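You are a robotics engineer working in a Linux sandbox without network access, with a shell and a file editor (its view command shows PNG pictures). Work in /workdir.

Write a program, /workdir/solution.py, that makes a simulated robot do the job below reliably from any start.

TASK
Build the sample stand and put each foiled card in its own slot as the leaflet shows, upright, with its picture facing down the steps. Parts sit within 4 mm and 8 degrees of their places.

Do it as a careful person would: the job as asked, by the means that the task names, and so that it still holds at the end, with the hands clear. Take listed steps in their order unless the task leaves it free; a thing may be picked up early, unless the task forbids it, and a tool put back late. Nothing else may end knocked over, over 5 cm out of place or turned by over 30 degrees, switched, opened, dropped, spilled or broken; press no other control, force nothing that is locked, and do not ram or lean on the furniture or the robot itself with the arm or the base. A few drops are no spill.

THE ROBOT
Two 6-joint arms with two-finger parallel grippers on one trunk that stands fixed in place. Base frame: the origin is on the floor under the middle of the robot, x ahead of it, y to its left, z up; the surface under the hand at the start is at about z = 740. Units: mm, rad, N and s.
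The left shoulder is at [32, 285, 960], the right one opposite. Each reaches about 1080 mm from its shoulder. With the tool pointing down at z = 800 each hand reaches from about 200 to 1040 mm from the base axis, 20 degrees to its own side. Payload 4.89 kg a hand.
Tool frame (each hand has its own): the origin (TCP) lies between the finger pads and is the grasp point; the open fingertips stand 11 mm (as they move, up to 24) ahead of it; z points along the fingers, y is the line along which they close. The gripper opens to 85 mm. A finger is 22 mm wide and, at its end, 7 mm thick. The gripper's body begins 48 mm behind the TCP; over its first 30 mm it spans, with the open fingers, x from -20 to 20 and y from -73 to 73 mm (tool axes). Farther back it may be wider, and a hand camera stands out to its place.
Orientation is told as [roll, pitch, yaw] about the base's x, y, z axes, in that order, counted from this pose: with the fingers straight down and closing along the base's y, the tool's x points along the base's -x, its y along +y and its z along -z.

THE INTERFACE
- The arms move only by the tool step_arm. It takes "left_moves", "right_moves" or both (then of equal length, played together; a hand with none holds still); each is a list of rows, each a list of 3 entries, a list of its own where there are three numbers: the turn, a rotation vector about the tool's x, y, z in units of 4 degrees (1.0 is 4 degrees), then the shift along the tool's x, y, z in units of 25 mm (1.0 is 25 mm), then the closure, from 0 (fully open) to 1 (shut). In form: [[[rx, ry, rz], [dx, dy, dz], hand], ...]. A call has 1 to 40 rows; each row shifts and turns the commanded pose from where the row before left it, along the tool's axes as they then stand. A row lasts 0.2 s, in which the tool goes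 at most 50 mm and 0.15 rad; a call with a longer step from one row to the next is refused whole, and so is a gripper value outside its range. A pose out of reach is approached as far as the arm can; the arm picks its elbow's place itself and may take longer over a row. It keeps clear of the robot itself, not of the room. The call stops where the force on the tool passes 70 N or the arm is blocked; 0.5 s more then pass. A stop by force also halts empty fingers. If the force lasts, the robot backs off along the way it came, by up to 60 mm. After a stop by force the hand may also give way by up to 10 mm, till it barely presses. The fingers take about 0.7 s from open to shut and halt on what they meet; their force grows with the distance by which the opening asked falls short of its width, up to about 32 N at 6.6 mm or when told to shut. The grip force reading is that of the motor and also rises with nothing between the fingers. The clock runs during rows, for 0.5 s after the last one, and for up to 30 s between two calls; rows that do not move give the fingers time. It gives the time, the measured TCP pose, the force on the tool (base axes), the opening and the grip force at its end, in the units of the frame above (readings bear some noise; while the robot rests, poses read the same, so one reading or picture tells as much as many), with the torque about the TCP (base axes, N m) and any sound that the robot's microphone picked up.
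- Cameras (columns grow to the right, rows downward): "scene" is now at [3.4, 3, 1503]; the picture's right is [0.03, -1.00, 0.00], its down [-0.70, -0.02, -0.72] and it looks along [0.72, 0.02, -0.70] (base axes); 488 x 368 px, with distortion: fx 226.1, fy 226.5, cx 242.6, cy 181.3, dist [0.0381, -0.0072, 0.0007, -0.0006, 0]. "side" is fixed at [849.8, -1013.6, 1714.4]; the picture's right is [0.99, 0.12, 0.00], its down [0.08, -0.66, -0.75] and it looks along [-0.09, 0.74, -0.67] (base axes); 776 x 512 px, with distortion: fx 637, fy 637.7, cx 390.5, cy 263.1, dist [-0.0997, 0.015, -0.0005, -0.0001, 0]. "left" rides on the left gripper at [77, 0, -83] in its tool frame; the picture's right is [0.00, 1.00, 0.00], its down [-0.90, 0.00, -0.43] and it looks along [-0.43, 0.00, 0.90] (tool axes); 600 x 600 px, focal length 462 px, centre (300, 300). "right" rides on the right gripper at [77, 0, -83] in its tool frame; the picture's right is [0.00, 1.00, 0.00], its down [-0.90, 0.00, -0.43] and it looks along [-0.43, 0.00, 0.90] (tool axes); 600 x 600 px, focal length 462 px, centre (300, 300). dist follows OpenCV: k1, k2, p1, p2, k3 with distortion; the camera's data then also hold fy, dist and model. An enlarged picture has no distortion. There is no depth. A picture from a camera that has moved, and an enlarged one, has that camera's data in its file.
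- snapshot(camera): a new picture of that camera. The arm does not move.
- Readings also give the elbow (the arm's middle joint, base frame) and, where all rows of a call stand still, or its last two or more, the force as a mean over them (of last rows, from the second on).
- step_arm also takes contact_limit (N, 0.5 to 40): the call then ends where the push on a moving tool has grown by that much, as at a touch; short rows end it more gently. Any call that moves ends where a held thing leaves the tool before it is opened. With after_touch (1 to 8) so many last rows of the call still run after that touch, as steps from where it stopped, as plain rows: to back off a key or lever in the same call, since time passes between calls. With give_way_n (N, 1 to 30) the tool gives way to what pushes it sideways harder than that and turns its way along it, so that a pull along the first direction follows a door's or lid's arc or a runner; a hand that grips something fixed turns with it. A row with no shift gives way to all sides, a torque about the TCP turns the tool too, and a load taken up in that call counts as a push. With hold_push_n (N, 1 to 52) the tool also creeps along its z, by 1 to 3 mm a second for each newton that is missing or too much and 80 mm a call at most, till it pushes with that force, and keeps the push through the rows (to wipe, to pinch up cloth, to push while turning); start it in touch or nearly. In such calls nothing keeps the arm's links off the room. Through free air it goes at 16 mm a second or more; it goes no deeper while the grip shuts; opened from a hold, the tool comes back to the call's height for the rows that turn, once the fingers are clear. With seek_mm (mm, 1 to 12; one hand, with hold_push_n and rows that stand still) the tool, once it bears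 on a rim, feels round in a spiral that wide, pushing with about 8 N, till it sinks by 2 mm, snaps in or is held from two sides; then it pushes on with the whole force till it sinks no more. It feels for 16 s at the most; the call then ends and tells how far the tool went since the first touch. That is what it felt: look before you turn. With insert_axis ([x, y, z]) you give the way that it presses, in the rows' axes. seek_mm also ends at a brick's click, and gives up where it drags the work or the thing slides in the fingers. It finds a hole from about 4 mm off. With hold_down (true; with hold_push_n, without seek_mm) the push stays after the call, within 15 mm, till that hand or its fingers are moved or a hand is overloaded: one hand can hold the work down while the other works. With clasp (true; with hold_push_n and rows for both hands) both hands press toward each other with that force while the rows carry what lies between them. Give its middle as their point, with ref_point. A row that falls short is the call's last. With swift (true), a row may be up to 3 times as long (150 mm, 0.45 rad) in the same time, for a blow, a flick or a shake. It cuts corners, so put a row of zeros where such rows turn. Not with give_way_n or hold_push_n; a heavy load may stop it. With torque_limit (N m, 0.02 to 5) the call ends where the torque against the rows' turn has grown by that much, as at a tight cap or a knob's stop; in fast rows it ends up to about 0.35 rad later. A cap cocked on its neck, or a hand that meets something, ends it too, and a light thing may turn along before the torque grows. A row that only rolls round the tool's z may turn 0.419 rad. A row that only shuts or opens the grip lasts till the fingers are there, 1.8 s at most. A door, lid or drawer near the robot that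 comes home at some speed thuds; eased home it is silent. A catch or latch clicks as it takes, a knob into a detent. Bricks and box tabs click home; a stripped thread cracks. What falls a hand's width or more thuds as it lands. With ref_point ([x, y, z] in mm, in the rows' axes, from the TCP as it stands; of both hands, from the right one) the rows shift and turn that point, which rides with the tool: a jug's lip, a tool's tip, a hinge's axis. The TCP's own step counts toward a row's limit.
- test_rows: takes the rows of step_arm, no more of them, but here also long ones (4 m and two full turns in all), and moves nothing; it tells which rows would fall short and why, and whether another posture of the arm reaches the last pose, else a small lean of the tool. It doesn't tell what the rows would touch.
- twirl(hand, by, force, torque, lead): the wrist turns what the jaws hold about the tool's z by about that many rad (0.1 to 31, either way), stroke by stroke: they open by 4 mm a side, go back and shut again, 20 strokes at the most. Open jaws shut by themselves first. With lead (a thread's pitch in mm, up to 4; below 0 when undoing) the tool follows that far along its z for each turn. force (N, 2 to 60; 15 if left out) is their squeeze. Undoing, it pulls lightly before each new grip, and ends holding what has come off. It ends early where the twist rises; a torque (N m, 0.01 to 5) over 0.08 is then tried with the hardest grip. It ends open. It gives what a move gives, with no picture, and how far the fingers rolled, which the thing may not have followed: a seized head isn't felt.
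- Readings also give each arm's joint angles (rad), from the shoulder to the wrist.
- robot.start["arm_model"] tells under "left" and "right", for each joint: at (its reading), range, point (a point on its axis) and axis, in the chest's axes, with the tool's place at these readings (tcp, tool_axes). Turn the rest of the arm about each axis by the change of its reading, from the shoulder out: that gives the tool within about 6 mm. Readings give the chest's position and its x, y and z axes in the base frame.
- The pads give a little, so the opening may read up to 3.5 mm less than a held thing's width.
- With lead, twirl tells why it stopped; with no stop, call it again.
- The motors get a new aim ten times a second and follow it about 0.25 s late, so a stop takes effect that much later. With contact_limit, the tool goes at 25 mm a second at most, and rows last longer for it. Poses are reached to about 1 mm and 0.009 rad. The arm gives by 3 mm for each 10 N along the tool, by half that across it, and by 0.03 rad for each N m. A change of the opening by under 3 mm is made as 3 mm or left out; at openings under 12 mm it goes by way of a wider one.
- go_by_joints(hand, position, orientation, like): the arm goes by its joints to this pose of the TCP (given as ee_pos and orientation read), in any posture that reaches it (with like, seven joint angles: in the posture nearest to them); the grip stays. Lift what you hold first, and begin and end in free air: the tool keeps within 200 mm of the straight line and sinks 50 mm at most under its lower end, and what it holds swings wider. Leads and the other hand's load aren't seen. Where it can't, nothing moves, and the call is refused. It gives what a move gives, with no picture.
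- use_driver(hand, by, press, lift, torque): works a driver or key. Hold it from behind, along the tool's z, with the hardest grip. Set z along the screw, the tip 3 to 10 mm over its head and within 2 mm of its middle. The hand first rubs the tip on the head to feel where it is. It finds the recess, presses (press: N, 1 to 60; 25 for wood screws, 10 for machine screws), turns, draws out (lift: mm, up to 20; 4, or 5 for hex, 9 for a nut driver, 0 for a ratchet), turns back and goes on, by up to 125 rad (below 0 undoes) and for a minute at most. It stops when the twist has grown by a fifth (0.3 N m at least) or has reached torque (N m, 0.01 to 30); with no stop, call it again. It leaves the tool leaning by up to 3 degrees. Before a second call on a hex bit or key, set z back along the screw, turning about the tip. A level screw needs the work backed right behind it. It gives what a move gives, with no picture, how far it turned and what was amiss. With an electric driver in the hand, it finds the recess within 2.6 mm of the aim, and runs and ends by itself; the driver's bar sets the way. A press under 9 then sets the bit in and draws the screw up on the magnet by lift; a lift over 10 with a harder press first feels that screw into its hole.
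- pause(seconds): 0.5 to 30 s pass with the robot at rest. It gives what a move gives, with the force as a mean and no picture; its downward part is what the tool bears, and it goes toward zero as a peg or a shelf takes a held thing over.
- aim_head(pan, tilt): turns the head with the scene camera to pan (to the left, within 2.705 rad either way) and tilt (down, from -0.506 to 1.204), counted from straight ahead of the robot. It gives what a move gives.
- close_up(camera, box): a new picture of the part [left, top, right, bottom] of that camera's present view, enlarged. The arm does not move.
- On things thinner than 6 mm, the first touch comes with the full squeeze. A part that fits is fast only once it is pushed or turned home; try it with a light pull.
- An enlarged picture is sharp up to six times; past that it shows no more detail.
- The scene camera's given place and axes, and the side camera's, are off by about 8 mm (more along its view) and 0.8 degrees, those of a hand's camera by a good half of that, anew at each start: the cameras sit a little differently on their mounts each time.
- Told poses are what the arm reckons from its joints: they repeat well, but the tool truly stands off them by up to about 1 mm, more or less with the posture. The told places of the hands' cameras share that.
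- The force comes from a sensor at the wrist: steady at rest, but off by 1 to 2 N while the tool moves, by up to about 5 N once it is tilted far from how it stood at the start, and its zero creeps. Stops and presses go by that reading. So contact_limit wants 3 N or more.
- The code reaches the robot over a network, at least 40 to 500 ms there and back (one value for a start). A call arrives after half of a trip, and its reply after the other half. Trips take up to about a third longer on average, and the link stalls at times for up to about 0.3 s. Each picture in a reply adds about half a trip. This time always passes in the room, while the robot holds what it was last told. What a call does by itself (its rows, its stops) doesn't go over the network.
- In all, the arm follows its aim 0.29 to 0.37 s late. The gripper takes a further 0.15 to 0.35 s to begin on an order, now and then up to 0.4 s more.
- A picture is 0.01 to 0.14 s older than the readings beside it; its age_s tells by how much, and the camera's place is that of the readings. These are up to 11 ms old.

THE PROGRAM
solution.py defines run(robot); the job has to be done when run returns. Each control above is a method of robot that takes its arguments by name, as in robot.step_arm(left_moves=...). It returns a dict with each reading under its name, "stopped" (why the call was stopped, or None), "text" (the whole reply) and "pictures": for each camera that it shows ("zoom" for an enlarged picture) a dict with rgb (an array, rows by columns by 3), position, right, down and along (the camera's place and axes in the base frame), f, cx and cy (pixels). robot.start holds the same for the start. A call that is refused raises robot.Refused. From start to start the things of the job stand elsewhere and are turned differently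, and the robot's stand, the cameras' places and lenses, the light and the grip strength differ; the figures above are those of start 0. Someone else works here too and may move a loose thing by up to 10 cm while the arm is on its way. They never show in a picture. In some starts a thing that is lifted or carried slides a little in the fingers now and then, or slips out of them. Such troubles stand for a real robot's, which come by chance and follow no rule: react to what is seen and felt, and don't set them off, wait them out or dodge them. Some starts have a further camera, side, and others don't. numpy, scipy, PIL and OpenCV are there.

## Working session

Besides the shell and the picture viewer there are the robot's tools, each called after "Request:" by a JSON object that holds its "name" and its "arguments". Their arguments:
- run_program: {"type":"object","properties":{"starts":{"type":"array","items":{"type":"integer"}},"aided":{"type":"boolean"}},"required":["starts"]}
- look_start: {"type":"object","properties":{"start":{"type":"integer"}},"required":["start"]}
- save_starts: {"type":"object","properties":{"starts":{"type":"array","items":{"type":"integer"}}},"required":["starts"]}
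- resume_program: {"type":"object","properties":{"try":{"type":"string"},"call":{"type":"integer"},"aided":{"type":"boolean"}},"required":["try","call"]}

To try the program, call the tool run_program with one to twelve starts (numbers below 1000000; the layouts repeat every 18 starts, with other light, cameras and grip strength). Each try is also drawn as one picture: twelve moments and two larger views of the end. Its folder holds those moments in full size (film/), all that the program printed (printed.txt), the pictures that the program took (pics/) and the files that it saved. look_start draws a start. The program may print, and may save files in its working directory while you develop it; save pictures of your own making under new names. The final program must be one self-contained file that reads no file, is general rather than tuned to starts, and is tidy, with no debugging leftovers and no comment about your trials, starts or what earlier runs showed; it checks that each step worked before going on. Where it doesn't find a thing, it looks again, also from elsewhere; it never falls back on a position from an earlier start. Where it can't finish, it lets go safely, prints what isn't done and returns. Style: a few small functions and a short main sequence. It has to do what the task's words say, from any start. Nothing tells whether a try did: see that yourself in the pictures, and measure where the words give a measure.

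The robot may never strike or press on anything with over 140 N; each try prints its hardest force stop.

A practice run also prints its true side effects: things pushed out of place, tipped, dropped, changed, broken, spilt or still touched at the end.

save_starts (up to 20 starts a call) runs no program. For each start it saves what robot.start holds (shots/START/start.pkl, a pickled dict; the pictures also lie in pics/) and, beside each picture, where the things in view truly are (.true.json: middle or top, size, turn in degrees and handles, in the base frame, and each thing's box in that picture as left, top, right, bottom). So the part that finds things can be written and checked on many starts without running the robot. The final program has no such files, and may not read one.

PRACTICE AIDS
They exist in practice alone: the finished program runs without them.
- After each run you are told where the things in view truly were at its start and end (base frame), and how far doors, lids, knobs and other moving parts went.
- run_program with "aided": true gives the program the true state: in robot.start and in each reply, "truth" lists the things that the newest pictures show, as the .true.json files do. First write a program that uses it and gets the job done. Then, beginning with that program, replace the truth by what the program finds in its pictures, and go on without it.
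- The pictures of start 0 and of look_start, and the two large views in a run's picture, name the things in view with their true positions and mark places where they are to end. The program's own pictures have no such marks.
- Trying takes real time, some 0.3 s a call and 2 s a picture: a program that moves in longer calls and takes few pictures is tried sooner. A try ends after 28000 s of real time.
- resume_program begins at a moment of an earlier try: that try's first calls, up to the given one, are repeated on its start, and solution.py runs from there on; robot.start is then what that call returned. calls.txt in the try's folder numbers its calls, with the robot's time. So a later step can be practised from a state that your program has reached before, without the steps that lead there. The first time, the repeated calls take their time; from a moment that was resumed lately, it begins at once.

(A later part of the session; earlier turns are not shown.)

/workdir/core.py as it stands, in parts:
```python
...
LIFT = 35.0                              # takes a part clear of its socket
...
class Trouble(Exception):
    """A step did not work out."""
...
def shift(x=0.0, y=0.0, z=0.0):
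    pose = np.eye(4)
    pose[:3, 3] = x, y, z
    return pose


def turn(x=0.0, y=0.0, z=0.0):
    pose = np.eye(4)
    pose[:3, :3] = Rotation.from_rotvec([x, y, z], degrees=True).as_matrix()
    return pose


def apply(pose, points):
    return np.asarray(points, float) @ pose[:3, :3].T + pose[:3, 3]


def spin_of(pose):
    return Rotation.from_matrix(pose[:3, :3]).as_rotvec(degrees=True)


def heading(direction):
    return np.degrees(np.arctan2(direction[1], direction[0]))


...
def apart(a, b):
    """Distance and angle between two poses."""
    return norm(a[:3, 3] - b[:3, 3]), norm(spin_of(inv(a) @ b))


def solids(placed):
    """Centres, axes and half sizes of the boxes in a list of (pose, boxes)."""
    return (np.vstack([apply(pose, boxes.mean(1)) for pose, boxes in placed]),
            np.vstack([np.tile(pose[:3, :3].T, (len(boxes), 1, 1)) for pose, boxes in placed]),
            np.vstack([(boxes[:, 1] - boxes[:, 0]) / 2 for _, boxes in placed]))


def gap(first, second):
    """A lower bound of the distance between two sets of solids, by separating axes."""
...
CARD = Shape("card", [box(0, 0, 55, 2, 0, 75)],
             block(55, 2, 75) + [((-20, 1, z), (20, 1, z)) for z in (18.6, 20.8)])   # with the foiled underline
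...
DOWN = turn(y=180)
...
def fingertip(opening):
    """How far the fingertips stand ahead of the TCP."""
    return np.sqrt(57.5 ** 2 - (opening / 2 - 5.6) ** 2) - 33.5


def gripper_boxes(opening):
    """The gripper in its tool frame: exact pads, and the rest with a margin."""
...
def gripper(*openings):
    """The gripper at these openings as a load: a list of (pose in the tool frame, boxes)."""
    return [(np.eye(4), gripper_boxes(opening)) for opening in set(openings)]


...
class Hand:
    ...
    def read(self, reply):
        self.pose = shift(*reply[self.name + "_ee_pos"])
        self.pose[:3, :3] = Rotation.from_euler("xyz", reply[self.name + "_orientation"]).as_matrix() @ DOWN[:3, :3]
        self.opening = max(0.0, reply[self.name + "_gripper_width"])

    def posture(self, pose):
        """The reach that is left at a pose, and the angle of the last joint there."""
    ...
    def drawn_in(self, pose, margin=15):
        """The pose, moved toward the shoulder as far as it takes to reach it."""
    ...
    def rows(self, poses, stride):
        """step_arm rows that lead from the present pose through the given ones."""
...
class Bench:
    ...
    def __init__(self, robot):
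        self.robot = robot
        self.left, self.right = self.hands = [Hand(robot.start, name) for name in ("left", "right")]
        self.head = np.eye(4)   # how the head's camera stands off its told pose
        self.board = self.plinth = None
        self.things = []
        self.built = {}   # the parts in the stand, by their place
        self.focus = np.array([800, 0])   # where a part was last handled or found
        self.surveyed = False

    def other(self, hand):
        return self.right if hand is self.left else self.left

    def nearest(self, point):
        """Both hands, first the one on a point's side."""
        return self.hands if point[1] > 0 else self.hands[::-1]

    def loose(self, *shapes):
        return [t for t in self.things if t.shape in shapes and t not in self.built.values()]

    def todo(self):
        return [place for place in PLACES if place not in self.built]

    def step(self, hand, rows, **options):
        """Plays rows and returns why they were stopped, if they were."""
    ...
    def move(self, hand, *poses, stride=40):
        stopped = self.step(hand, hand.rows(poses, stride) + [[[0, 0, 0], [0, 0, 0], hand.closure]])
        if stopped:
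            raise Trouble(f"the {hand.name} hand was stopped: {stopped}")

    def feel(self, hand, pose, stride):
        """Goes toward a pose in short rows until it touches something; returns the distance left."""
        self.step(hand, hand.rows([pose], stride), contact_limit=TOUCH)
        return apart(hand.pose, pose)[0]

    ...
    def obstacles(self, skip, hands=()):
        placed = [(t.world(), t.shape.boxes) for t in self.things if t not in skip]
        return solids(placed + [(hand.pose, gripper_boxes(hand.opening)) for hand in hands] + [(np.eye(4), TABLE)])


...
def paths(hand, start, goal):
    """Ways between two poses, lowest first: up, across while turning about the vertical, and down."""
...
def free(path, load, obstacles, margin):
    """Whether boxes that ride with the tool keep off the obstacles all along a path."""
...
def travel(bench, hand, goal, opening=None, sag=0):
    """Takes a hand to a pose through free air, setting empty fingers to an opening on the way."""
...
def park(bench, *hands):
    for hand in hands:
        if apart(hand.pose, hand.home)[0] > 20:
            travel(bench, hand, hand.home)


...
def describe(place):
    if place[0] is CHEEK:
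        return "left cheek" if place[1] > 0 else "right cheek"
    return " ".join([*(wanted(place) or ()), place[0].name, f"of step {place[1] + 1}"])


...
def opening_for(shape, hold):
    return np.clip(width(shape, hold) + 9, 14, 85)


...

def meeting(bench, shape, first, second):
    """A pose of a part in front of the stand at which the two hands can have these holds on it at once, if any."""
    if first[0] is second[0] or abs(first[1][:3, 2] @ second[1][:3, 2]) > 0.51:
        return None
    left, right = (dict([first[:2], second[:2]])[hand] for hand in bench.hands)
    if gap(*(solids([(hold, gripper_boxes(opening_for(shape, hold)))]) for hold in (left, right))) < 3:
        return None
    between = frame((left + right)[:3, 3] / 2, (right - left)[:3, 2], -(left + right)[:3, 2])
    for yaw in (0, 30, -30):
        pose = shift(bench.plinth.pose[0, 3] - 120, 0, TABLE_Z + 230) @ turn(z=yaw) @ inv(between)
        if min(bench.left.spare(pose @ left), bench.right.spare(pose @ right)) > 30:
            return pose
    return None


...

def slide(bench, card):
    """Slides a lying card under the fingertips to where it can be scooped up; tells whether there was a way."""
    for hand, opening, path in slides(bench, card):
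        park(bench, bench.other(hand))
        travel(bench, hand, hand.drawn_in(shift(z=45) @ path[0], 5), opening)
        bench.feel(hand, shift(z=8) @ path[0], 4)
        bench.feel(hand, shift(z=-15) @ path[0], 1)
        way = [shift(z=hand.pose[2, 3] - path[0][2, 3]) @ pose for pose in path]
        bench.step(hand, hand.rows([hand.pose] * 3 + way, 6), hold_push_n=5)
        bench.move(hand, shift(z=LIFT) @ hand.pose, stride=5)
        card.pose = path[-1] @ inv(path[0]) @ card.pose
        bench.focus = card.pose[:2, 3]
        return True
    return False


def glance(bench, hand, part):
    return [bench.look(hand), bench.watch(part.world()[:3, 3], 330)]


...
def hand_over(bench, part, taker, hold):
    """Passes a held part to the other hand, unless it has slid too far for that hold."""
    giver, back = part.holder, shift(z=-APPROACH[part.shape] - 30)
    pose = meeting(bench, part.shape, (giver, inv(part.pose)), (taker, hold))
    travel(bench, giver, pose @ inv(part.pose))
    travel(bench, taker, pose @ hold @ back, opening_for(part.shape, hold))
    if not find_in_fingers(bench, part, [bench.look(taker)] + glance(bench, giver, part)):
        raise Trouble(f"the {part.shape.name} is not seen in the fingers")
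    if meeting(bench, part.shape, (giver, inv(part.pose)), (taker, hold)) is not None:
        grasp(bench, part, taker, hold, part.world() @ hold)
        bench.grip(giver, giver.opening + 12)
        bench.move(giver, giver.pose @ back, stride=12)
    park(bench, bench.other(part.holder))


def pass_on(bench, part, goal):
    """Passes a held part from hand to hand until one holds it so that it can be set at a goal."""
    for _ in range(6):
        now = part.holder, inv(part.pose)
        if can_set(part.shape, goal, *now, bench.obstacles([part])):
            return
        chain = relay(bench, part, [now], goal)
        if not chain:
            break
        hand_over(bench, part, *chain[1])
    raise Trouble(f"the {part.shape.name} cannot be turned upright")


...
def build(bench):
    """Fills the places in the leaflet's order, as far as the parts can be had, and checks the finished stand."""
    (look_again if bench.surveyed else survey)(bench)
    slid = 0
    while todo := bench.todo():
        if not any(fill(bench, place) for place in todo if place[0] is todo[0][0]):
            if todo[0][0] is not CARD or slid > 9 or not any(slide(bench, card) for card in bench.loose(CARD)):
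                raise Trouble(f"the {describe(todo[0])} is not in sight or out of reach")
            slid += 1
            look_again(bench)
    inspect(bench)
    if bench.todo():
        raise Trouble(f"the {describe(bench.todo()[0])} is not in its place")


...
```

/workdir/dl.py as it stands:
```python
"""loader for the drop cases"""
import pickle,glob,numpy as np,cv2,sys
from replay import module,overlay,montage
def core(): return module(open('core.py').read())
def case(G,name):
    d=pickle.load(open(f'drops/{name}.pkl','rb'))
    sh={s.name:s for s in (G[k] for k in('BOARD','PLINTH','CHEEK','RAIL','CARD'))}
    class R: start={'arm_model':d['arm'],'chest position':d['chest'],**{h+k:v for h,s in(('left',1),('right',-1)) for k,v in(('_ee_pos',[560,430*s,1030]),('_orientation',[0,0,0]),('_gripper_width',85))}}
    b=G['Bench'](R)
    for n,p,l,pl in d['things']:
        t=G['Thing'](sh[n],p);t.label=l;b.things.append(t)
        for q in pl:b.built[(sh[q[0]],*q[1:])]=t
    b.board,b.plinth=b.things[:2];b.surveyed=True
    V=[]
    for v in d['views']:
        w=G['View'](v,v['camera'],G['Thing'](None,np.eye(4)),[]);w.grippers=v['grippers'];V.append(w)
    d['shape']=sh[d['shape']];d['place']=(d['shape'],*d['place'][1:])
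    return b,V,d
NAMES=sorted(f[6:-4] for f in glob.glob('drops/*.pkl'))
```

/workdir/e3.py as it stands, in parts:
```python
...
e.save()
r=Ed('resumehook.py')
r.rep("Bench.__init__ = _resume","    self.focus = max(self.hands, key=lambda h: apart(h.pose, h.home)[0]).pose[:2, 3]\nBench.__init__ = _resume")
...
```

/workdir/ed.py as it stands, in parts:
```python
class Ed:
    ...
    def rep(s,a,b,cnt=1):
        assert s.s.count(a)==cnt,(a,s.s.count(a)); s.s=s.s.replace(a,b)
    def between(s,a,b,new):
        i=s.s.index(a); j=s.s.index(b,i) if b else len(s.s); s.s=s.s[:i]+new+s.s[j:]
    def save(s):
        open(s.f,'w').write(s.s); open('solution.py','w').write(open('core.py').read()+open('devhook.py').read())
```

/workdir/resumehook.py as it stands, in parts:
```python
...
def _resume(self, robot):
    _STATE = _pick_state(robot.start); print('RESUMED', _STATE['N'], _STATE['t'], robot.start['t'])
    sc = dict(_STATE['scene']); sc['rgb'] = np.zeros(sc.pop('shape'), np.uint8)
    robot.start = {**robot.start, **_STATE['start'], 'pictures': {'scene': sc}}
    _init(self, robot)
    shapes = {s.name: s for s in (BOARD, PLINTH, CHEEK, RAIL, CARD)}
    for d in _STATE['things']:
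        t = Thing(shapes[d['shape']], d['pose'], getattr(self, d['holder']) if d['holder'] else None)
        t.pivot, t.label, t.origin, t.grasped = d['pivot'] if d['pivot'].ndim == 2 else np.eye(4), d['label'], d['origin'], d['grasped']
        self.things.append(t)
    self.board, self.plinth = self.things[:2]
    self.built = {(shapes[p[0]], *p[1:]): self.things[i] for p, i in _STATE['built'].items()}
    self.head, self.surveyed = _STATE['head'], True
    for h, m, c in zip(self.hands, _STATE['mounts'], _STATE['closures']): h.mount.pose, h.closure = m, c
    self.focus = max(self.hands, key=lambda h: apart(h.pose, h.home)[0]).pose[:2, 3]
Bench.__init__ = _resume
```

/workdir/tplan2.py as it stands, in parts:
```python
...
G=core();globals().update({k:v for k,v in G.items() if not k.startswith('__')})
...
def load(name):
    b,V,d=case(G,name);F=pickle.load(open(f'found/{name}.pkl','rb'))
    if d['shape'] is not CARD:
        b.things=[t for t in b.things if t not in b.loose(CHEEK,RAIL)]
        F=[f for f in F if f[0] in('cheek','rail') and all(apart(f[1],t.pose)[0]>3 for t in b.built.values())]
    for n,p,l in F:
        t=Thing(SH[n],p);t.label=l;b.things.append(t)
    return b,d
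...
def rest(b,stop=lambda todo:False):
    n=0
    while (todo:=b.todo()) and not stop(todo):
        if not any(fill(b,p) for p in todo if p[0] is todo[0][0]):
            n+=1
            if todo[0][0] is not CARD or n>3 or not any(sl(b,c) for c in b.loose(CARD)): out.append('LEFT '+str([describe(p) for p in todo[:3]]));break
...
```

```bash
cd /workdir && grep -nE "SLID|Setback|AGAIN card|SCOOP|HANDOVER|Not done|lacking|PLAN" runs/028*/printed.txt | cut -c1-190 | head -120; cat tplan2.py; cat tstate.py
```

```text
83:AGAIN card ('cream', 'star') [ 853.3  -383.13  789.27] normal [-1. -0. -0.] up [-0.  0.  1.]
84:AGAIN card ('blue', 'flower') [ 775.16 -300.11  834.75] normal [-0.2  -0.01  0.98] up [0.98 0.04 0.2 ]
85:AGAIN card ('black', 'flower') [ 750.42 -297.01  782.98] normal [-1.    0.01 -0.07] up [-0.07 -0.    1.  ]
86:AGAIN lacking [('cream', 'wreath'), ('blue', 'wreath')] built 9
87:PLAN card ('cream', 'star') [ 853.44 -383.18  751.77] right tool z [ 0. -0. -1.] x [ 0. -1.  0.] tips [ 0.  0. 19.] dir [ 0.  0. -1.] spare 122
109:SLID True [ 775.16 -300.11  834.75] [78.33  0.01 92.57] -> [ 689.09 -339.84  834.75] [ 78.31   0.03 -90.01] up [-0.98  0.    0.2 ]
184:AGAIN card ('blue', 'flower') [ 736.77 -308.61  802.03] normal [-0.81  0.01  0.58] up [ 0.54 -0.36  0.76]
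185:AGAIN card ('blue', 'wreath') [ 799.23 -297.    789.17] normal [-1.   -0.   -0.09] up [-0.09  0.    1.  ]
186:AGAIN card ('black', 'flower') [ 753.31 -297.17  790.19] normal [ 1.   -0.04 -0.09] up [0.09 0.01 1.  ]
187:AGAIN card ('cream', 'wreath') [ 821.34 -283.62  794.39] normal [-0.79 -0.   -0.61] up [-0.61 -0.    0.79]
188:AGAIN lacking [] built 10
193:SLID True [ 736.77 -308.61  802.03] [ 37.4  -16.65  77.07] -> [ 689.08 -339.83  802.03] [ 37.42 -16.63  20.53] up [ 0.   -0.65  0.76]
233:AGAIN card ('blue', 'wreath') [ 798.88 -297.02  789.18] normal [-1.   -0.   -0.07] up [-0.07  0.    1.  ]
234:AGAIN card ('cream', 'wreath') [ 821.4  -283.95  794.77] normal [-0.79 -0.   -0.61] up [-0.61 -0.    0.79]
235:AGAIN card ('blue', 'flower') [ 729.02 -302.83  794.08] normal [-0.69 -0.1   0.72] up [ 0.72 -0.13  0.68]
236:AGAIN card ('black', 'flower') [ 755.98 -297.21  790.23] normal [ 1.   0.  -0.1] up [0.1 0.  1. ]
237:AGAIN lacking [] built 10
238:SLID False [ 798.88 -297.02  789.18] [-4.24  0.18 90.26] -> [ 798.88 -297.02  789.18] [-4.24  0.18 90.26] up [-0.07  0.    1.  ]
243:SLID True [ 821.4  -283.95  794.77] [-37.67  -0.11  90.1 ] -> [ 689.07 -374.83  794.77] [-37.64  -0.13  89.84] up [-0.61 -0.    0.79]
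286:AGAIN card ('blue', 'wreath') [ 799.05 -296.95  789.17] normal [-1.   -0.   -0.08] up [-0.08  0.    1.  ]
287:AGAIN card ('black', 'flower') [ 751.75 -296.96  789.88] normal [-1.   -0.01  0.  ] up [0. 0. 1.]
288:AGAIN card ('blue', 'flower') [ 698.99 -297.43  789.84] normal [-1.   -0.01 -0.09] up [-0.09  0.    1.  ]
289:AGAIN card ('cream', 'wreath') [ 821.28 -285.83  794.46] normal [-0.79 -0.01 -0.61] up [-0.61 -0.    0.79]
290:AGAIN lacking [] built 10
291:PLAN card ('blue', 'flower') [ 702.54 -297.44  752.5 ] right tool z [ 0.09 -0.   -1.  ] x [ 0.01 -1.    0.  ] tips [ 0.  0. 63.] dir [ 0.  0. -1.] spare 285
309:PLAN card ('black', 'flower') [ 751.58 -296.98  752.38] right tool z [-0.01  0.13 -0.99] x [ 0.01 -0.99 -0.13] tips [ 0.  0. 39.] dir [ 0.13  0.   -0.99] spare 211
327:SLID False [ 799.05 -296.95  789.17] [-4.78  0.24 90.05] -> [ 799.05 -296.95  789.17] [-4.78  0.24 90.05] up [-0.08  0.    1.  ]
332:SLID True [ 821.28 -285.83  794.46] [-37.85   0.17  90.32] -> [ 689.07 -374.83  794.46] [-37.83   0.16  90.21] up [-0.61 -0.    0.79]
370:AGAIN card ('cream', 'star') [ 851.12 -159.49  886.33] normal [-1.   -0.   -0.08] up [-0.08  0.    1.  ]
371:AGAIN card ('blue', 'wreath') [ 799.05 -297.15  789.42] normal [-1.   -0.   -0.09] up [-0.09  0.    1.  ]
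372:AGAIN card ('cream', 'wreath') [ 821.28 -287.86  794.25] normal [-0.79 -0.   -0.62] up [-0.62 -0.    0.79]
373:AGAIN lacking [] built 11
375:PLAN card ('cream', 'star') [ 853.97 -159.55  848.94] right tool z [ 0.08 -0.   -1.  ] x [ 0. -1.  0.] tips [ 0.  0. 19.] dir [ 0.  0. -1.] spare 82
377:Setback: the card is not where it was.
386:AGAIN card ('cream', 'star') [ 854.72 -159.93  885.92] normal [-1.    0.   -0.07] up [-0.07  0.    1.  ]
387:AGAIN card ('blue', 'wreath') [ 798.98 -297.02  789.82] normal [-1.   -0.   -0.09] up [-0.09 -0.    1.  ]
388:AGAIN card ('cream', 'wreath') [ 821.22 -288.83  794.41] normal [-0.79 -0.01 -0.62] up [-0.62  0.    0.79]
389:AGAIN lacking [] built 11
391:SLID False [ 798.98 -297.02  789.82] [-5.17 -0.03 90.01] -> [ 798.98 -297.02  789.82] [-5.17 -0.03 90.01] up [-0.09 -0.    1.  ]
396:SLID True [ 821.22 -288.83  794.41] [-38.24   0.31  90.29] -> [ 689.07 -374.83  794.41] [-38.22   0.3   90.39] up [-0.62 -0.    0.79]
433:AGAIN card ('blue', 'wreath') [ 799.01 -296.96  789.69] normal [-1.   -0.   -0.09] up [-0.09  0.    1.  ]
434:AGAIN card ('cream', 'wreath') [ 822.38 -292.28  793.55] normal [-0.76 -0.   -0.65] up [-0.65 -0.    0.76]
435:AGAIN lacking [] built 12
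436:SLID False [ 799.01 -296.96  789.69] [-5.15  0.06 90.1 ] -> [ 799.01 -296.96  789.69] [-5.15  0.06 90.1 ] up [-0.09  0.    1.  ]
440:SLID True [ 822.38 -292.28  793.55] [-40.23  -0.05  90.15] -> [ 689.07 -374.83  793.55] [-40.21  -0.07  89.93] up [-0.65 -0.    0.76]
478:AGAIN card ('blue', 'wreath') [ 799.   -296.96  789.52] normal [-1.   -0.   -0.09] up [-0.09  0.    1.  ]
479:AGAIN card ('cream', 'wreath') [ 824.34 -295.36  791.06] normal [-0.74 -0.01 -0.68] up [-0.68 -0.    0.74]
480:AGAIN lacking [] built 12
481:SLID False [ 799.   -296.96  789.52] [-5.41  0.05 90.13] -> [ 799.   -296.96  789.52] [-5.41  0.05 90.13] up [-0.09  0.    1.  ]
486:SLID True [ 824.34 -295.36  791.06] [-42.53   0.26  90.38] -> [ 689.07 -374.83  791.06] [-42.5    0.24  90.27] up [-0.68 -0.    0.74]
512:AGAIN card ('blue', 'wreath') [ 799.46 -297.03  789.54] normal [-1.   -0.   -0.08] up [-0.08 -0.    1.  ]
513:AGAIN card ('cream', 'wreath') [ 840.46 -303.11  766.93] normal [-0.02  0.   -1.  ] up [-1.   -0.    0.02]
514:AGAIN lacking [] built 12
515:PLAN card ('blue', 'wreath') [ 802.44 -297.03  752.16] right tool z [ 0.08  0.26 -0.96] x [ 0.02 -0.97 -0.26] tips [ 0.  0. 21.] dir [ 0.26  0.   -0.97] spare 197
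536:SLID True [ 840.46 -303.11  766.93] [-88.96  -0.04  90.16] -> [ 689.07 -339.82  766.93] [-88.93  -0.05  89.99] up [-1.    0.    0.02]
553:AGAIN card ('cream', 'wreath') [ 763.82 -323.72  766.81] normal [-0.02  0.01 -1.  ] up [-1.   -0.08  0.02]
554:AGAIN lacking [] built 13
558:SLID True [ 763.82 -323.72  766.81] [-88.89  -0.62  94.83] -> [ 689.07 -339.82  766.81] [-88.87  -0.63  89.98] up [-1.    0.    0.02]
575:AGAIN card ('cream', 'wreath') [ 728.14 -334.15  766.97] normal [-0.02  0.01 -1.  ] up [-1.   -0.07  0.02]
576:AGAIN lacking [] built 13
580:SLID True [ 728.14 -334.15  766.97] [-88.89  -0.85  93.77] -> [ 689.07 -339.82  766.97] [-88.87  -0.86  89.97] up [-1.    0.    0.02]
597:AGAIN card ('cream', 'wreath') [ 710.83 -338.85  766.63] normal [-0.    0.01 -1.  ] up [-1.   -0.02  0.  ]
598:AGAIN lacking [] built 13
602:SLID True [ 710.83 -338.85  766.63] [-89.97  -0.66  90.86] -> [ 689.07 -339.82  766.63] [-89.95  -0.67  89.99] up [-1.  0.  0.]
619:AGAIN card ('cream', 'wreath') [ 703.2  -338.94  766.21] normal [ 0.    0.01 -1.  ] up [-1.   -0.01 -0.  ]
620:AGAIN lacking [] built 13
621:PLAN card ('cream', 'wreath') SCOOP right tool z [ 0.91  0.01 -0.42] x [ 0.01 -1.   -0.01] tips [ 0.  0. 51.] dir [ 0.  0. -1.] spare 444 [ 678.98 -339.49  804.01]
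630:HANDOVER from tips [ 0.  0. 51.] dir [ 0.  0. -1.] to left tips [-0.  0. 28.] dir [-0.87  0.   -0.5 ]
632:HANDOVER from tips [-2.  0. 47.] dir [-0.  0. -1.] to left tips [-0.  0. 29.] dir [-0.97  0.   -0.26]
637:HANDOVER from tips [-1.  0. 28.] dir [-0.97  0.   -0.26] to right tips [ 0.  0. 58.] dir [ 0.  0. -1.]
642:HANDOVER from tips [ 0.  0. 57.] dir [ 0.01  0.   -1.  ] to left tips [-0.  0. 28.] dir [-0.87  0.   -0.5 ]
647:HANDOVER from tips [-1.  0. 27.] dir [-0.87  0.   -0.5 ] to right tips [ 0.  0. 58.] dir [ 0.  0. -1.]
649:HANDOVER from tips [ 0. -0. 27.] dir [-0.86  0.   -0.51] to right tips [ 0.  0. 64.] dir [ 0.13  0.   -0.99]
654:Setback: the card cannot be turned upright.
678:AGAIN card ('cream', 'wreath') [741.66 163.02 753.93] normal [-0.02  0.   -1.  ] up [-1.    0.    0.02]
679:AGAIN lacking [] built 13
683:SLID True [741.66 163.02 753.93] [-89.08  -0.19  89.93] -> [654.15 163.03 753.93] [-89.06  -0.2   89.99] up [-1.    0.    0.02]
700:AGAIN card ('cream', 'wreath') [693.44 162.91 753.96] normal [-0.02 -0.   -1.  ] up [-1.   -0.01  0.02]
701:AGAIN lacking [] built 13
705:SLID True [693.44 162.91 753.96] [-89.12   0.26  90.49] -> [654.15 162.92 753.96] [-89.09   0.25  89.99] up [-1.    0.    0.02]
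722:AGAIN card ('cream', 'wreath') [671.66 161.86 753.73] normal [-0.   -0.01 -1.  ] up [-1.   -0.01  0.  ]
723:AGAIN lacking [] built 13
727:SLID True [671.66 161.86 753.73] [-89.98   0.36  90.29] -> [654.15 161.87 753.73] [-89.96   0.35  89.99] up [-1.  0.  0.]
744:AGAIN card ('cream', 'wreath') [664.17 161.57 753.59] normal [ 0.01 -0.01 -1.  ] up [-1.   -0.   -0.01]
745:AGAIN lacking [] built 13
746:PLAN card ('cream', 'wreath') SCOOP left tool z [ 0.91  0.   -0.42] x [ 0.   -1.    0.01] tips [ 0.  0. 51.] dir [ 0.  0. -1.] spare 405 [639.95 161.72 791.31]
754:HANDOVER from tips [ 0.  0. 51.] dir [ 0.  0. -1.] to right tips [ 0.  0. 29.] dir [ 0.97  0.   -0.26]
759:HANDOVER from tips [ 1.  0. 28.] dir [ 0.96  0.   -0.26] to left tips [-0.  0. 65.] dir [-0.26  0.   -0.97]
"""plans the rest of the job on the drop cases, without the robot"""
from dl import *
import time
G=core();globals().update({k:v for k,v in G.items() if not k.startswith('__')})
np.set_printoptions(precision=2,suppress=True,linewidth=150)
SH={s.name:s for s in (BOARD,PLINTH,CHEEK,RAIL,CARD)}
def load(name):
    b,V,d=case(G,name);F=pickle.load(open(f'found/{name}.pkl','rb'))
    if d['shape'] is not CARD:
        b.things=[t for t in b.things if t not in b.loose(CHEEK,RAIL)]
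        F=[f for f in F if f[0] in('cheek','rail') and all(apart(f[1],t.pose)[0]>3 for t in b.built.values())]
    for n,p,l in F:
        t=Thing(SH[n],p);t.label=l;b.things.append(t)
    return b,d
def H(hold): 
    tip=apply(hold,(0,0,24));return '(%.0f,%.0f,%.0f d%.1f,%.1f,%.1f)'%(*tip,*hold[:3,2])
out=[]
def pk(bench,part,hand,hold,tool):
    odd=hold[2,2]>-0.7 or tool[2,2]>-0.7 or not level(bench,part) or apply(hold,(0,0,24))[2]>40
    out.append('%s:%s'%(part.shape.name[:2],hand.name[0])+(H(hold)+'tilt%.0f'%np.degrees(np.arccos(-tool[2,2])) if odd else ''))
    part.pose=part.grasped=inv(hold);part.holder=hand
def sd(bench,part,spot): out.append('[stage %.0f %.0f]'%tuple(spot[:2,3]));part.pose=spot;part.holder=None
def sp(bench,part,place): part.pose=seat(bench,place);part.holder=None;bench.built[place]=part;out.append('|')
def ho(bench,part,taker,hold): out.append('HO'+taker.name[0]+H(hold));part.pose=part.grasped=inv(hold);part.holder=taker
def sc(bench,part,hand,hold,tool):
    out.append('SCOOP'+hand.name[0]+H(hold)+str(tool[:3,2])+str(tool[:3,0]));part.pose=part.grasped=inv(hold);part.holder=hand
def sl(bench,card):
    for hand,opening,path in slides(bench,card):
        card.pose=path[-1]@inv(path[0])@card.pose;q=inv(bench.board.pose)@card.pose;m=apply(q,CARD.middle)
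        out.append('SLIDE%s op%d turn%.0f to %s up %s'%(hand.name[0],opening,sum(spin_of(b@inv(a))[2] for a,b in zip(path,path[1:])),np.round(m),q[:3,2]))
        z=25 if m[1]<-185 and m[0]>-125 else 13
        card.pose=bench.board.pose@frame((m[0],m[1],z),(0,0,np.sign(q[2,1])),q[:3,2])@shift(*-CARD.middle)
        return True
    return False
def rest(b,stop=lambda todo:False):
    n=0
    while (todo:=b.todo()) and not stop(todo):
        if not any(fill(b,p) for p in todo if p[0] is todo[0][0]):
            n+=1
            if todo[0][0] is not CARD or n>3 or not any(sl(b,c) for c in b.loose(CARD)): out.append('LEFT '+str([describe(p) for p in todo[:3]]));break
G.update(scoop=sc,pick=pk,set_down=sd,seat_part=sp,hand_over=ho)
if __name__=='__main__':
  for name in [n for n in NAMES if len(sys.argv)<2 or any(n.startswith(a) for a in sys.argv[1:])]:
    b,d=load(name);out.clear();t0=time.time()
    try:
      rest(b,lambda todo:todo[0][0] is CARD and d['shape'] is not CARD)
    except Trouble as t: out.append('TROUBLE '+str(t))
    print(name,' '.join(out),'%.0fs'%(time.time()-t0),flush=True)
"""plans the rest of the job from cached states, without the robot"""
import tplan2 as T
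from tplan2 import *
def bench_of(name):
    S=pickle.load(open(f'states/{name}.pkl','rb'))
    class R: start={**S['start'],**{h+k:v for h,s in(('left',1),('right',-1)) for k,v in(('_ee_pos',[560,430*s,1030]),('_orientation',[0,0,0]),('_gripper_width',85))}}
    b=Bench(R)
    for d in S['things']:
        t=Thing(SH[d['shape']],d['pose']);t.label=d['label'];b.things.append(t)
    b.board,b.plinth=b.things[:2];b.built={(SH[p[0]],*p[1:]):b.things[i] for p,i in S['built'].items()};b.surveyed=True
    return b
if __name__=='__main__':
  for name in sys.argv[1:]:
    b=bench_of(name);out.clear();t0=time.time()
    try:
      rest(b)
    except Trouble as t: out.append('TROUBLE '+str(t))
    print(name,' '.join(out),'%.0fs'%(time.time()-t0),flush=True)
```

```bash
cd /workdir && python3 - <<'E'
import pickle,glob,numpy as np
log=pickle.load(open(glob.glob('runs/030*')[0]+'/log.pkl','rb'))
for i,(n,k,r) in enumerate(log):
    if n=='step_arm' and 'left_moves' in k:
        print(i,len(k['left_moves']),r['left_ee_pos'],r['left_orientation'],r['left_elbow'],r['left_joint angles'],(r['stopped'] or '')[:160])
print(log[0][2].get('arm_model'))
E
ls runs/030*/film runs/030*/pics
```

```text
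10 18 [576.4, 525.1, 1032.3] [0.003, -0.23, -1.566] [101.9, 438.0, 1383.1] [-0.553, 0.108, 0.0, 1.73, 1.717, 1.372, -2.131] stopped in row 16 (left hand): the arm was blocked (forearm on something outside); the commanded pose is now the measured one
11 7 [576.5, 514.0, 1041.8] [-0.002, -0.232, -1.567] [99.1, 434.9, 1382.8] [-0.534, 0.096, 0.0, 1.716, 1.691, 1.372, -2.114] stopped in row 3 (left hand): the arm was blocked; the commanded pose is now the measured one
12 7 [575.9, 524.4, 1099.6] [0.002, -0.232, -1.572] [92.0, 432.1, 1384.0] [-0.553, 0.079, 0.0, 1.585, 1.543, 1.372, -2.138] stopped in row 7 (left hand): the arm was blocked (forearm on something outside); the commanded pose is now the measured one
13 7 [575.6, 524.6, 1109.2] [0.002, -0.232, -1.576] [92.0, 431.0, 1383.8] [-0.553, 0.077, 0.0, 1.562, 1.517, 1.374, -2.142] stopped in row 3 (left hand): the arm was blocked (forearm on something outside); the commanded pose is now the measured one
14 7 [574.5, 524.4, 1121.1] [0.0, -0.232, -1.581] [91.1, 431.0, 1383.9] [-0.553, 0.075, 0.0, 1.534, 1.484, 1.374, -2.147] stopped in row 4 (left hand): the arm was blocked (forearm on something outside); the commanded pose is now the measured one
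{'left': {'at': [0.28571, 0.30875, 0.0, 1.51617, 1.82509, 1.56992, 0.28414], 'range': [[-2.96706, 2.96706], [-1.65806, 1.95477], [0.0, 0.0], [0.03491, 2.86234], [-1.15192, 4.76475], [-2.96706, 2.96706], [-3.05433, 3.05433]], 'point': [[60.0, 420.0, 0.0], [21.1, 287.6, 0.0], [21.1, 287.6, 0.0], [182.0, 376.9, 404.9], [546.0, 269.9, 306.4], [510.2, 148.1, 306.4], [606.1, 119.8, 206.4]], 'axis': [[0.0, 0.0, -1.0], [0.2819, 0.9594, 0.0], [0.0, 0.0, 0.0], [0.2819, 0.9594, 0.0], [-0.2819, -0.9594, 0.0], [0.9594, -0.2819, 0.0002], [0.0001, 0.0009, 1.0]], 'slides': [False, False, False, False, False, False, False], 'tcp': [606.1, 119.7, 64.3], 'tool_axes': [[-1.0, 0.0016, 0.0001], [0.0016, 1.0, -0.0009], [-0.0001, -0.0009, -1.0]]}, 'right': {'at': [-0.21433, 0.03875, 0.0, 1.7003, 1.73905, 1.57254, -0.2145], 'range': [[-2.96706, 2.96706], [-1.65806, 1.95477], [0.0, 0.0], [0.03491, 2.86234], [-1.15192, 4.76475], [-2.96706, 2.96706], [-3.05433, 3.05433]], 'point': [[60.0, -420.0, 0.0], [89.4, -285.2, 0.0], [89.4, -285.2, 0.0], [77.6, -416.7, 424.7], [455.2, -498.9, 359.0], [482.2, -374.8, 359.0], [579.9, -396.2, 259.0]], 'axis': [[0.0, 0.0, 1.0], [0.2127, 0.9771, 0.0], [0.0, 0.0, 0.0], [0.2127, 0.9771, 0.0], [-0.2127, -0.9771, 0.0], [-0.9771, 0.2127, 0.0], [-0.0004, -0.0017, -1.0]], 'slides': [False, False, False, False, False, False, False], 'tcp': [579.8, -396.5, 117.0], 'tool_axes': [[-1.0, -0.0002, 0.0004], [-0.0002, 1.0, -0.0017], [-0.0004, -0.0017, -1.0]]}}
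runs/030_start3020/film:
00_0s.png
01_25s.png
02_98s.png
03_130s.png
04_162s.png
05_211s.png
06_298s.png
07_370s.png
08_460s.png
09_571s.png
10_786s.png
11_913s.png

runs/030_start3020/pics:
494_right.json
494_right.png
496_zoom.json
496_zoom.png
498_right.json
498_right.png
500_right.json
500_right.png
```

```bash
cd /workdir && cat ed.py && python3 - <<'E'
from ed import Ed
e=Ed()
e.rep('''        """The reach that is left at a pose, above it and behind it; none if the last joint is near its stop."""
        spare, roll = self.posture(pose)
        near = (self.posture(each)[0] for each in (shift(z=LIFT) @ pose, pose @ shift(z=-55)))
        return min(spare, *near) if abs(roll) < 165 else 0
''','''        """The reach left at a pose, above it and behind it; none near the last joint's stop or the wall on the left."""
        spare, roll = self.posture(pose)
        near = (self.posture(each)[0] for each in (shift(z=LIFT) @ pose, pose @ shift(z=-55)))
        return min(spare, *near) if abs(roll) < 165 and apply(pose, (0, 0, -330))[1] < 530 else 0
''')
e.rep('''    """Views of a point on the table from several sides."""
''','''    """Views of a point on the board from several sides."""
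    point = bench.board.pose[:2, 3] + np.clip(point - bench.board.pose[:2, 3], (-130, -290), (130, 290))
''')
e.between('def slides(bench, card):','# ---------------------------------------------------------------- picking and placing','''def stroke(hand, start, aside, spin, goal):
    """A level way from a pose: aside along the closing line, a turn on the spot, and on to a goal."""
    poses = [start, start @ shift(y=aside), start @ shift(y=aside) @ turn(z=-spin), goal]
    if min(map(hand.spare, poses)) > 10:
        return [pose for leg in zip(poses, poses[1:]) for pose in next(paths(hand, *leg))[:-1]] + [goal]
    return None


def slides(bench, card):
    """The hand, its opening and its way for each means to slide a lying card to the rack's or the board's front edge.

    The open fingers shove it by its edges or, where they have no room beside it, drag it along under their tips.
    """
    others, board = bench.obstacles([card]), bench.board.pose
    x, y, z = apply(inv(board) @ card.pose, CARD.middle)
    front, lanes = (-114, (-265, -300, -230)) if abs(x) < 125 and abs(y + 265) < 80 else (-149, (y, y - 50, y + 50))
    low = apply(inv(board) @ card.pose, CARD.points)[:, 2].min()
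    yaw = heading(np.cross((inv(board) @ card.pose)[:3, 0], (0, 0, 1)))
    for shove, aside, along, across, end, lane, slant, hand in itertools.product(
            (True, False), (0, 70, -70), (0, 20, -20), (0, 90), (0, 180, -180), lanes, (0, 30),
            bench.nearest(board @ (x, y, z, 1))):
        opening, swing = CARD.size[2 if across else 0] + 5 if shove else 30, (-yaw - across) % 180 - 90 + end
        press = shift(along, 0, fingertip(opening) + (1.5 if shove else z - low + 2))
        if abs(swing) > 125 or abs(lane) > 335 or not shove and (aside or slant or z - low > 6):
            continue
        for flip in (DOWN, turn(z=180) @ DOWN):
            start = board @ shift(x, y, low) @ turn(z=yaw + across) @ press @ flip
            goal = board @ shift(front, lane, low) @ turn(z=yaw + across + swing) @ press @ flip
            path = stroke(hand, start, aside, shove * (swing - np.clip(swing, -slant, slant)), goal)
            load = gripper(opening, opening + 6) + [(inv(start) @ shift(z=4) @ card.pose, CARD.boxes)]
            if path and free(path, load, others, 0):
                yield hand, opening, path


''')
e.save()
E
python3 -c "
import numpy as np
exec(open('core.py').read())
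print(fingertip(60),fingertip(80),fingertip(66),fingertip(85))"
```

```text
class Ed:
    def __init__(s,f='core.py'): s.f=f; s.s=open(f).read()
    def rep(s,a,b,cnt=1):
        assert s.s.count(a)==cnt,(a,s.s.count(a)); s.s=s.s.replace(a,b)
    def between(s,a,b,new):
        i=s.s.index(a); j=s.s.index(b,i) if b else len(s.s); s.s=s.s[:i]+new+s.s[j:]
    def save(s):
        open(s.f,'w').write(s.s); open('solution.py','w').write(open('core.py').read()+open('devhook.py').read())
18.566207851158126 12.574830439188815 17.05185456538662 10.598072520236073
```

```bash
cd /workdir && python3 - <<'E'
from ed import Ed
e=Ed()
e.between('def slides(bench, card):','# ---------------------------------------------------------------- picking and placing','''def slides(bench, card):
    """The hand, its opening and its way for each means to slide a lying card to the rack's or the board's front edge.

    The open fingers shove it by its edges or, where they have no room beside it, drag it along under their tips.
    """
    others, board, lying = bench.obstacles([card]), bench.board.pose, inv(bench.board.pose) @ card.pose
    (x, y, z), yaw = apply(lying, CARD.middle), heading(lying[:2, 0]) + 90
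    on_rack = abs(x) < 125 and abs(y + 265) < 80
    front, lanes = (-114, (-265, -300, -230)) if on_rack else (-149, np.clip((y, y - 50, y + 50), -325, 325))
    low = max(apply(lying, CARD.points)[:, 2].min(), 24 if on_rack else 12)
    styles = [(True, aside, slant) for aside in (0, 70, -70) for slant in (0, 30)] + [(False, 0, 180)] * int(z < low + 6)
    for (shove, aside, slant), along, across, extra, lane, flip, hand in itertools.product(
            styles, (0, 20, -20), (0, 90), (0, 180, -180), lanes, (0, 180), bench.nearest(card.pose[:, 3])):
        opening, swing = (82 if across else 62) if shove else 30, (-yaw - across) % 180 - 90 + extra
        tool = shift(along, 0, fingertip(opening) + (low + 1.5 if shove else z + 2)) @ turn(z=flip) @ DOWN
        start = board @ shift(x, y) @ turn(z=yaw + across) @ tool
        goal = board @ shift(front, lane) @ turn(z=yaw + across + swing) @ tool
        load = gripper(opening) + [(inv(start) @ shift(z=4) @ card.pose, CARD.boxes)]
        if abs(swing) < 125 and (not shove or gap(solids(load[:1]), solids(load[1:])) > 1):
            path = stroke(hand, start, aside, swing - np.clip(swing, -slant, slant), goal)
            if path and free(path, load, others, 0):
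                yield hand, opening, path


''')
e.between('def slide(bench, card):','def glance(','''def slide(bench, card):
    """Slides a lying card to where it can be scooped up; tells whether there was a way."""
    for hand, opening, path in slides(bench, card):
        park(bench, bench.other(hand))
        travel(bench, hand, hand.drawn_in(shift(z=65) @ path[0], 5), opening)
        bench.feel(hand, shift(z=5) @ path[0], 4)
        press = {"hold_push_n": 4} if bench.feel(hand, shift(z=-7) @ path[0], 1) > 1.5 else {}
        way = [shift(z=hand.pose[2, 3] - path[0][2, 3]) @ pose for pose in path]
        bench.step(hand, hand.rows(way, 6), contact_limit=10, **press)
        card.pose = hand.pose @ inv(way[0]) @ card.pose
        bench.focus = card.pose[:2, 3]
        bench.move(hand, hand.drawn_in(shift(z=65) @ hand.pose, 5), stride=6)
        return True
    return False


''')
e.rep('''def meeting(bench, shape, first, second):
    """A pose of a part in front of the stand at which the two hands can have these holds on it at once, if any."""
    if first[0] is second[0] or abs(first[1][:3, 2] @ second[1][:3, 2]) > 0.51:
        return None
    left, right = (dict([first[:2], second[:2]])[hand] for hand in bench.hands)
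    if gap(*(solids([(hold, gripper_boxes(opening_for(shape, hold)))]) for hold in (left, right))) < 3:
''','''def meeting(bench, shape, first, second, slack=0):
    """A pose of a part in front of the stand at which the two hands can have these holds on it at once, if any."""
    if first[0] is second[0] or abs(first[1][:3, 2] @ second[1][:3, 2]) > 0.55 + 0.1 * slack:
        return None
    left, right = (dict([first[:2], second[:2]])[hand] for hand in bench.hands)
    if gap(*(solids([(hold, gripper_boxes(opening_for(shape, hold)))]) for hold in (left, right))) < 3 - 2.5 * slack:
''')
e.rep('''    if meeting(bench, part.shape, (giver, inv(part.pose)), (taker, hold)) is not None:''','''    if meeting(bench, part.shape, (giver, inv(part.pose)), (taker, hold), slack=1) is not None:''')
e.rep('''    for _ in range(6):
        now = part.holder''','''    for _ in range(8):
        now = part.holder''')
e.rep('''        self.surveyed = False
''','''        self.surveyed = False
        self.slides_left = 10
''')
e.rep('''    slid = 0
    while todo''','''    while todo''')
e.rep('''            if todo[0][0] is not CARD or slid > 9 or not any(slide(bench, card) for card in bench.loose(CARD)):
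                raise Trouble(f"the {describe(todo[0])} is not in sight or out of reach")
            slid += 1
''','''            cards = bench.loose(CARD) if todo[0][0] is CARD and bench.slides_left else []
            if not any(slide(bench, card) for card in cards):
                raise Trouble(f"the {describe(todo[0])} is not in sight or out of reach")
            bench.slides_left -= 1
''')
e.save()
s=open('resumehook.py').read()
s=s.replace("    self.focus = max(self.hands, key=lambda h: apart(h.pose, h.home)[0]).pose[:2, 3]\n","    h = max(self.hands, key=lambda h: apart(h.pose, h.home)[0]); self.slides_left = 4\n    self.focus = h.pose[:2, 3] if apart(h.pose, h.home)[0] > 30 else apply(self.board.pose, (0, -265, 0))[:2]\n")
open('resumehook.py','w').write(s)
E
ls found; timeout 550 python3 tplan2.py 013 014 015 016 2>&1 | cut -c1-400
```

```text
013_0.pkl
013_1.pkl
013_2.pkl
014_0.pkl
014_1.pkl
014_2.pkl
015_0.pkl
015_1.pkl
016_0.pkl
016_1.pkl
016_2.pkl
017_0.pkl
017_1.pkl
018_0.pkl
018_1.pkl
018_2.pkl
019_0.pkl
019_1.pkl
020_0.pkl
013_0 ca:r(0,0,58 d0.0,0.0,-1.0)tilt1 | ca:r | ca:r | ca:r | ca:r | ca:r | ca:r | ca:r | ca:r | 6s
013_1 ca:r(0,0,58 d0.0,0.0,-1.0)tilt0 | ca:r | ca:r | ca:r | ca:r | ca:r | ca:r | ca:r | LEFT ['blue star card of step 1'] 17s
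013_2 ca:r(0,0,58 d0.0,0.0,-1.0)tilt0 | ca:r(-0,0,21 d-0.3,0.0,-1.0)tilt36 | ca:r | ca:r | ca:r | ca:r | ca:r | ca:r | LEFT ['blue star card of step 1'] 17s
014_0 ca:r(-18,0,68 d1.0,0.0,0.1)tilt7 HOl(-0,0,39 d-0.1,0.0,-1.0) | ca:r | ca:r | ca:r | ca:r | ca:r | 5s
014_1 ca:r(18,0,18 d-1.0,0.0,-0.3)tilt15 HOl(0,0,19 d0.0,0.0,-1.0) | ca:r(-0,0,23 d-0.4,0.0,-0.9)tilt44 HOl(-18,0,18 d1.0,0.0,-0.3) HOr(0,0,19 d0.0,0.0,-1.0) | ca:r | ca:r | ca:r | ca:r | 12s
014_2 ca:r(-18,0,18 d1.0,0.0,-0.3)tilt15 HOl(0,0,19 d0.0,0.0,-1.0) | ca:r(-0,0,23 d-0.4,0.0,-0.9)tilt44 HOl(-18,0,18 d1.0,0.0,-0.3) HOr(0,0,19 d0.0,0.0,-1.0) | ca:r(0,0,21 d0.3,0.0,-1.0)tilt35 | ca:r | ca:r | ca:r | 11s
015_0 ca:r(-0,0,65 d-0.3,0.0,-1.0)tilt19 | ca:r | ca:r | ca:r | ca:r | 3s
015_1 SCOOPr(-0,0,24 d-0.0,0.0,1.0)[ 0.91  0.03 -0.42][-0.04  1.   -0.01] HOl(-18,0,18 d1.0,0.0,-0.3) HOr(0,0,19 d0.0,0.0,-1.0) | ca:r | ca:r | ca:r | LEFT ['cream wreath card of step 2'] 3s
016_0 ca:r(0,0,35 d0.7,0.0,-0.7)tilt45 | ca:r | ca:r | 1s
016_1 ca:r(0,0,35 d0.7,0.0,-0.7)tilt45 | ca:r | SLIDEr op62 turn90 to [-114. -265.   26.] up [-0.  1.  0.] SCOOPr(4,0,38 d-1.0,0.0,-0.0)[ 0.91 -0.   -0.42][-0.  1. -0.] HOl(0,0,24 d0.5,0.0,0.9) HOr(0,0,55 d0.5,0.0,-0.9) | 2s
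016_2 ca:r(0,0,35 d0.7,0.0,-0.7)tilt45 | SLIDEr op62 turn90 to [-114. -265.   26.] up [-0.  1.  0.] SCOOPr(4,0,38 d-1.0,0.0,-0.0)[ 0.91 -0.   -0.42][-0.  1. -0.] HOl(-18,0,13 d0.5,0.0,0.9) HOr(0,0,24 d0.5,0.0,-0.9) | LEFT ['cream star card of step 3'] 2s
```

```bash
cd /workdir && cat > tslide.py <<'E'
import sys
from tplan2 import *
b,d=load(sys.argv[1])
try: rest(b)
except Trouble as t: print(t)
for card in b.loose(CARD):
    print(card.label, apply(inv(b.board.pose)@card.pose,CARD.middle), (inv(b.board.pose)@card.pose)[:3,1],(inv(b.board.pose)@card.pose)[:3,2])
    f0=G['free'];seen=[]
    def fr(path,load,obs,m):
        r=[]
        for k,L in enumerate((load[:1],load[1:])):
            g=[gap(solids([(t@p,bx) for p,bx in L]),obs) for t in path]
            r.append('%s min %.1f at %d/%d'%('gc'[k],min(g),int(np.argmin(g)),len(g)))
        s=(np.round(apply(inv(b.board.pose),path[0][:3,3])).tolist(),round(heading(path[0][:2,1]))%180,round(sum(spin_of(q@inv(a))[2] for a,q in zip(path,path[1:]))),r)
        if s not in seen and len(seen)<40: seen.append(s);print(s)
        return False
    G['free']=fr
    list(slides(b,card))
E
timeout 500 python3 tslide.py 013_1
```

```text
('blue', 'star') [-80.8  -69.01  27.77] [ 0.37 -0.   -0.93] [-0.93  0.05 -0.37]
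([-81.0, -69.0, 32.0], 87, -87, ['g min -28.4 at 13/20', 'c min -13.3 at 14/20'])
([-81.0, -69.0, 32.0], 87, 273, ['g min -30.7 at 37/45', 'c min -14.0 at 31/45'])
([-81.0, -69.0, 32.0], 87, -267, ['g min -30.7 at 16/44', 'c min -14.0 at 22/44'])
([-81.0, -69.0, 32.0], 87, 93, ['g min -30.7 at 13/21', 'c min -13.7 at 15/21'])
([-81.0, -69.0, 32.0], 87, 93, ['g min -30.7 at 13/21', 'c min -13.7 at 16/21'])
([-81.0, -69.0, 26.0], 177, 3, ['g min -29.8 at 0/9', 'c min 4.0 at 0/9'])
([-101.0, -68.0, 32.0], 87, -87, ['g min -23.7 at 0/19', 'c min -0.2 at 9/19'])
([-101.0, -68.0, 32.0], 87, 273, ['g min -23.7 at 0/44', 'c min -0.9 at 10/44'])
([-101.0, -68.0, 32.0], 87, -87, ['g min -10.7 at 12/19', 'c min -0.2 at 9/19'])
([-101.0, -68.0, 32.0], 87, -87, ['g min -23.7 at 0/20', 'c min -0.2 at 9/20'])
([-101.0, -68.0, 32.0], 87, 273, ['g min -23.7 at 0/45', 'c min -0.9 at 10/45'])
([-101.0, -68.0, 32.0], 87, -87, ['g min -10.7 at 12/20', 'c min -0.2 at 9/20'])
([-101.0, -68.0, 32.0], 87, -267, ['g min -23.7 at 5/43', 'c min -0.2 at 9/43'])
([-101.0, -68.0, 32.0], 87, 93, ['g min -23.7 at 0/20', 'c min -0.9 at 10/20'])
([-101.0, -68.0, 32.0], 87, 93, ['g min -10.7 at 13/20', 'c min -0.9 at 10/20'])
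([-101.0, -68.0, 32.0], 87, -267, ['g min -23.7 at 5/44', 'c min -0.2 at 9/44'])
([-101.0, -68.0, 32.0], 87, 93, ['g min -23.7 at 0/21', 'c min -0.9 at 10/21'])
([-101.0, -68.0, 32.0], 87, 93, ['g min -10.7 at 13/21', 'c min -0.9 at 10/21'])
([-82.0, -89.0, 26.0], 177, 3, ['g min -29.2 at 0/9', 'c min 4.0 at 0/9'])
([-61.0, -70.0, 32.0], 87, -87, ['g min -35.4 at 14/21', 'c min -13.7 at 14/21'])
([-61.0, -70.0, 32.0], 87, 273, ['g min -46.7 at 11/46', 'c min -14.1 at 36/46'])
([-61.0, -70.0, 32.0], 87, -87, ['g min -35.4 at 15/21', 'c min -13.7 at 14/21'])
([-61.0, -70.0, 32.0], 87, -267, ['g min -45.9 at 17/45', 'c min -14.0 at 17/45'])
([-61.0, -70.0, 32.0], 87, 93, ['g min -45.8 at 11/22', 'c min -13.7 at 11/22'])
([-80.0, -49.0, 26.0], 177, 3, ['g min -16.7 at 0/9', 'c min 4.0 at 4/9'])
([-80.0, -49.0, 26.0], 177, 3, ['g min -16.7 at 0/9', 'c min 4.0 at 3/9'])
([-81.0, -69.0, 32.0], 87, -87, ['g min -23.7 at 6/18', 'c min -6.5 at 10/18'])
([-81.0, -69.0, 32.0], 87, 273, ['g min -30.7 at 37/51', 'c min -14.0 at 31/51'])
([-81.0, -69.0, 32.0], 87, -87, ['g min -16.5 at 6/18', 'c min -6.5 at 10/18'])
([-81.0, -69.0, 32.0], 87, -87, ['g min -16.5 at 6/18', 'c min -6.5 at 11/18'])
([-81.0, -69.0, 32.0], 87, -267, ['g min -30.7 at 16/49', 'c min -14.0 at 22/49'])
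([-81.0, -69.0, 32.0], 87, 93, ['g min -28.5 at 11/18', 'c min -6.9 at 11/18'])
([-81.0, -69.0, 32.0], 87, 93, ['g min -28.5 at 12/18', 'c min -6.9 at 12/18'])
([-81.0, -69.0, 26.0], 177, 3, ['g min -29.8 at 4/9', 'c min 4.0 at 4/9'])
([-81.0, -69.0, 26.0], 177, 3, ['g min -29.8 at 0/9', 'c min 4.0 at 4/9'])
([-101.0, -68.0, 32.0], 87, -87, ['g min -23.7 at 0/18', 'c min -0.2 at 9/18'])
([-101.0, -68.0, 32.0], 87, 273, ['g min -23.7 at 0/51', 'c min -0.9 at 10/51'])
([-101.0, -68.0, 32.0], 87, -87, ['g min -9.8 at 10/18', 'c min -0.2 at 9/18'])
([-101.0, -68.0, 32.0], 87, -87, ['g min -9.8 at 11/18', 'c min -0.2 at 9/18'])
([-101.0, -68.0, 32.0], 87, -267, ['g min -23.7 at 5/49', 'c min -0.9 at 42/49'])
```

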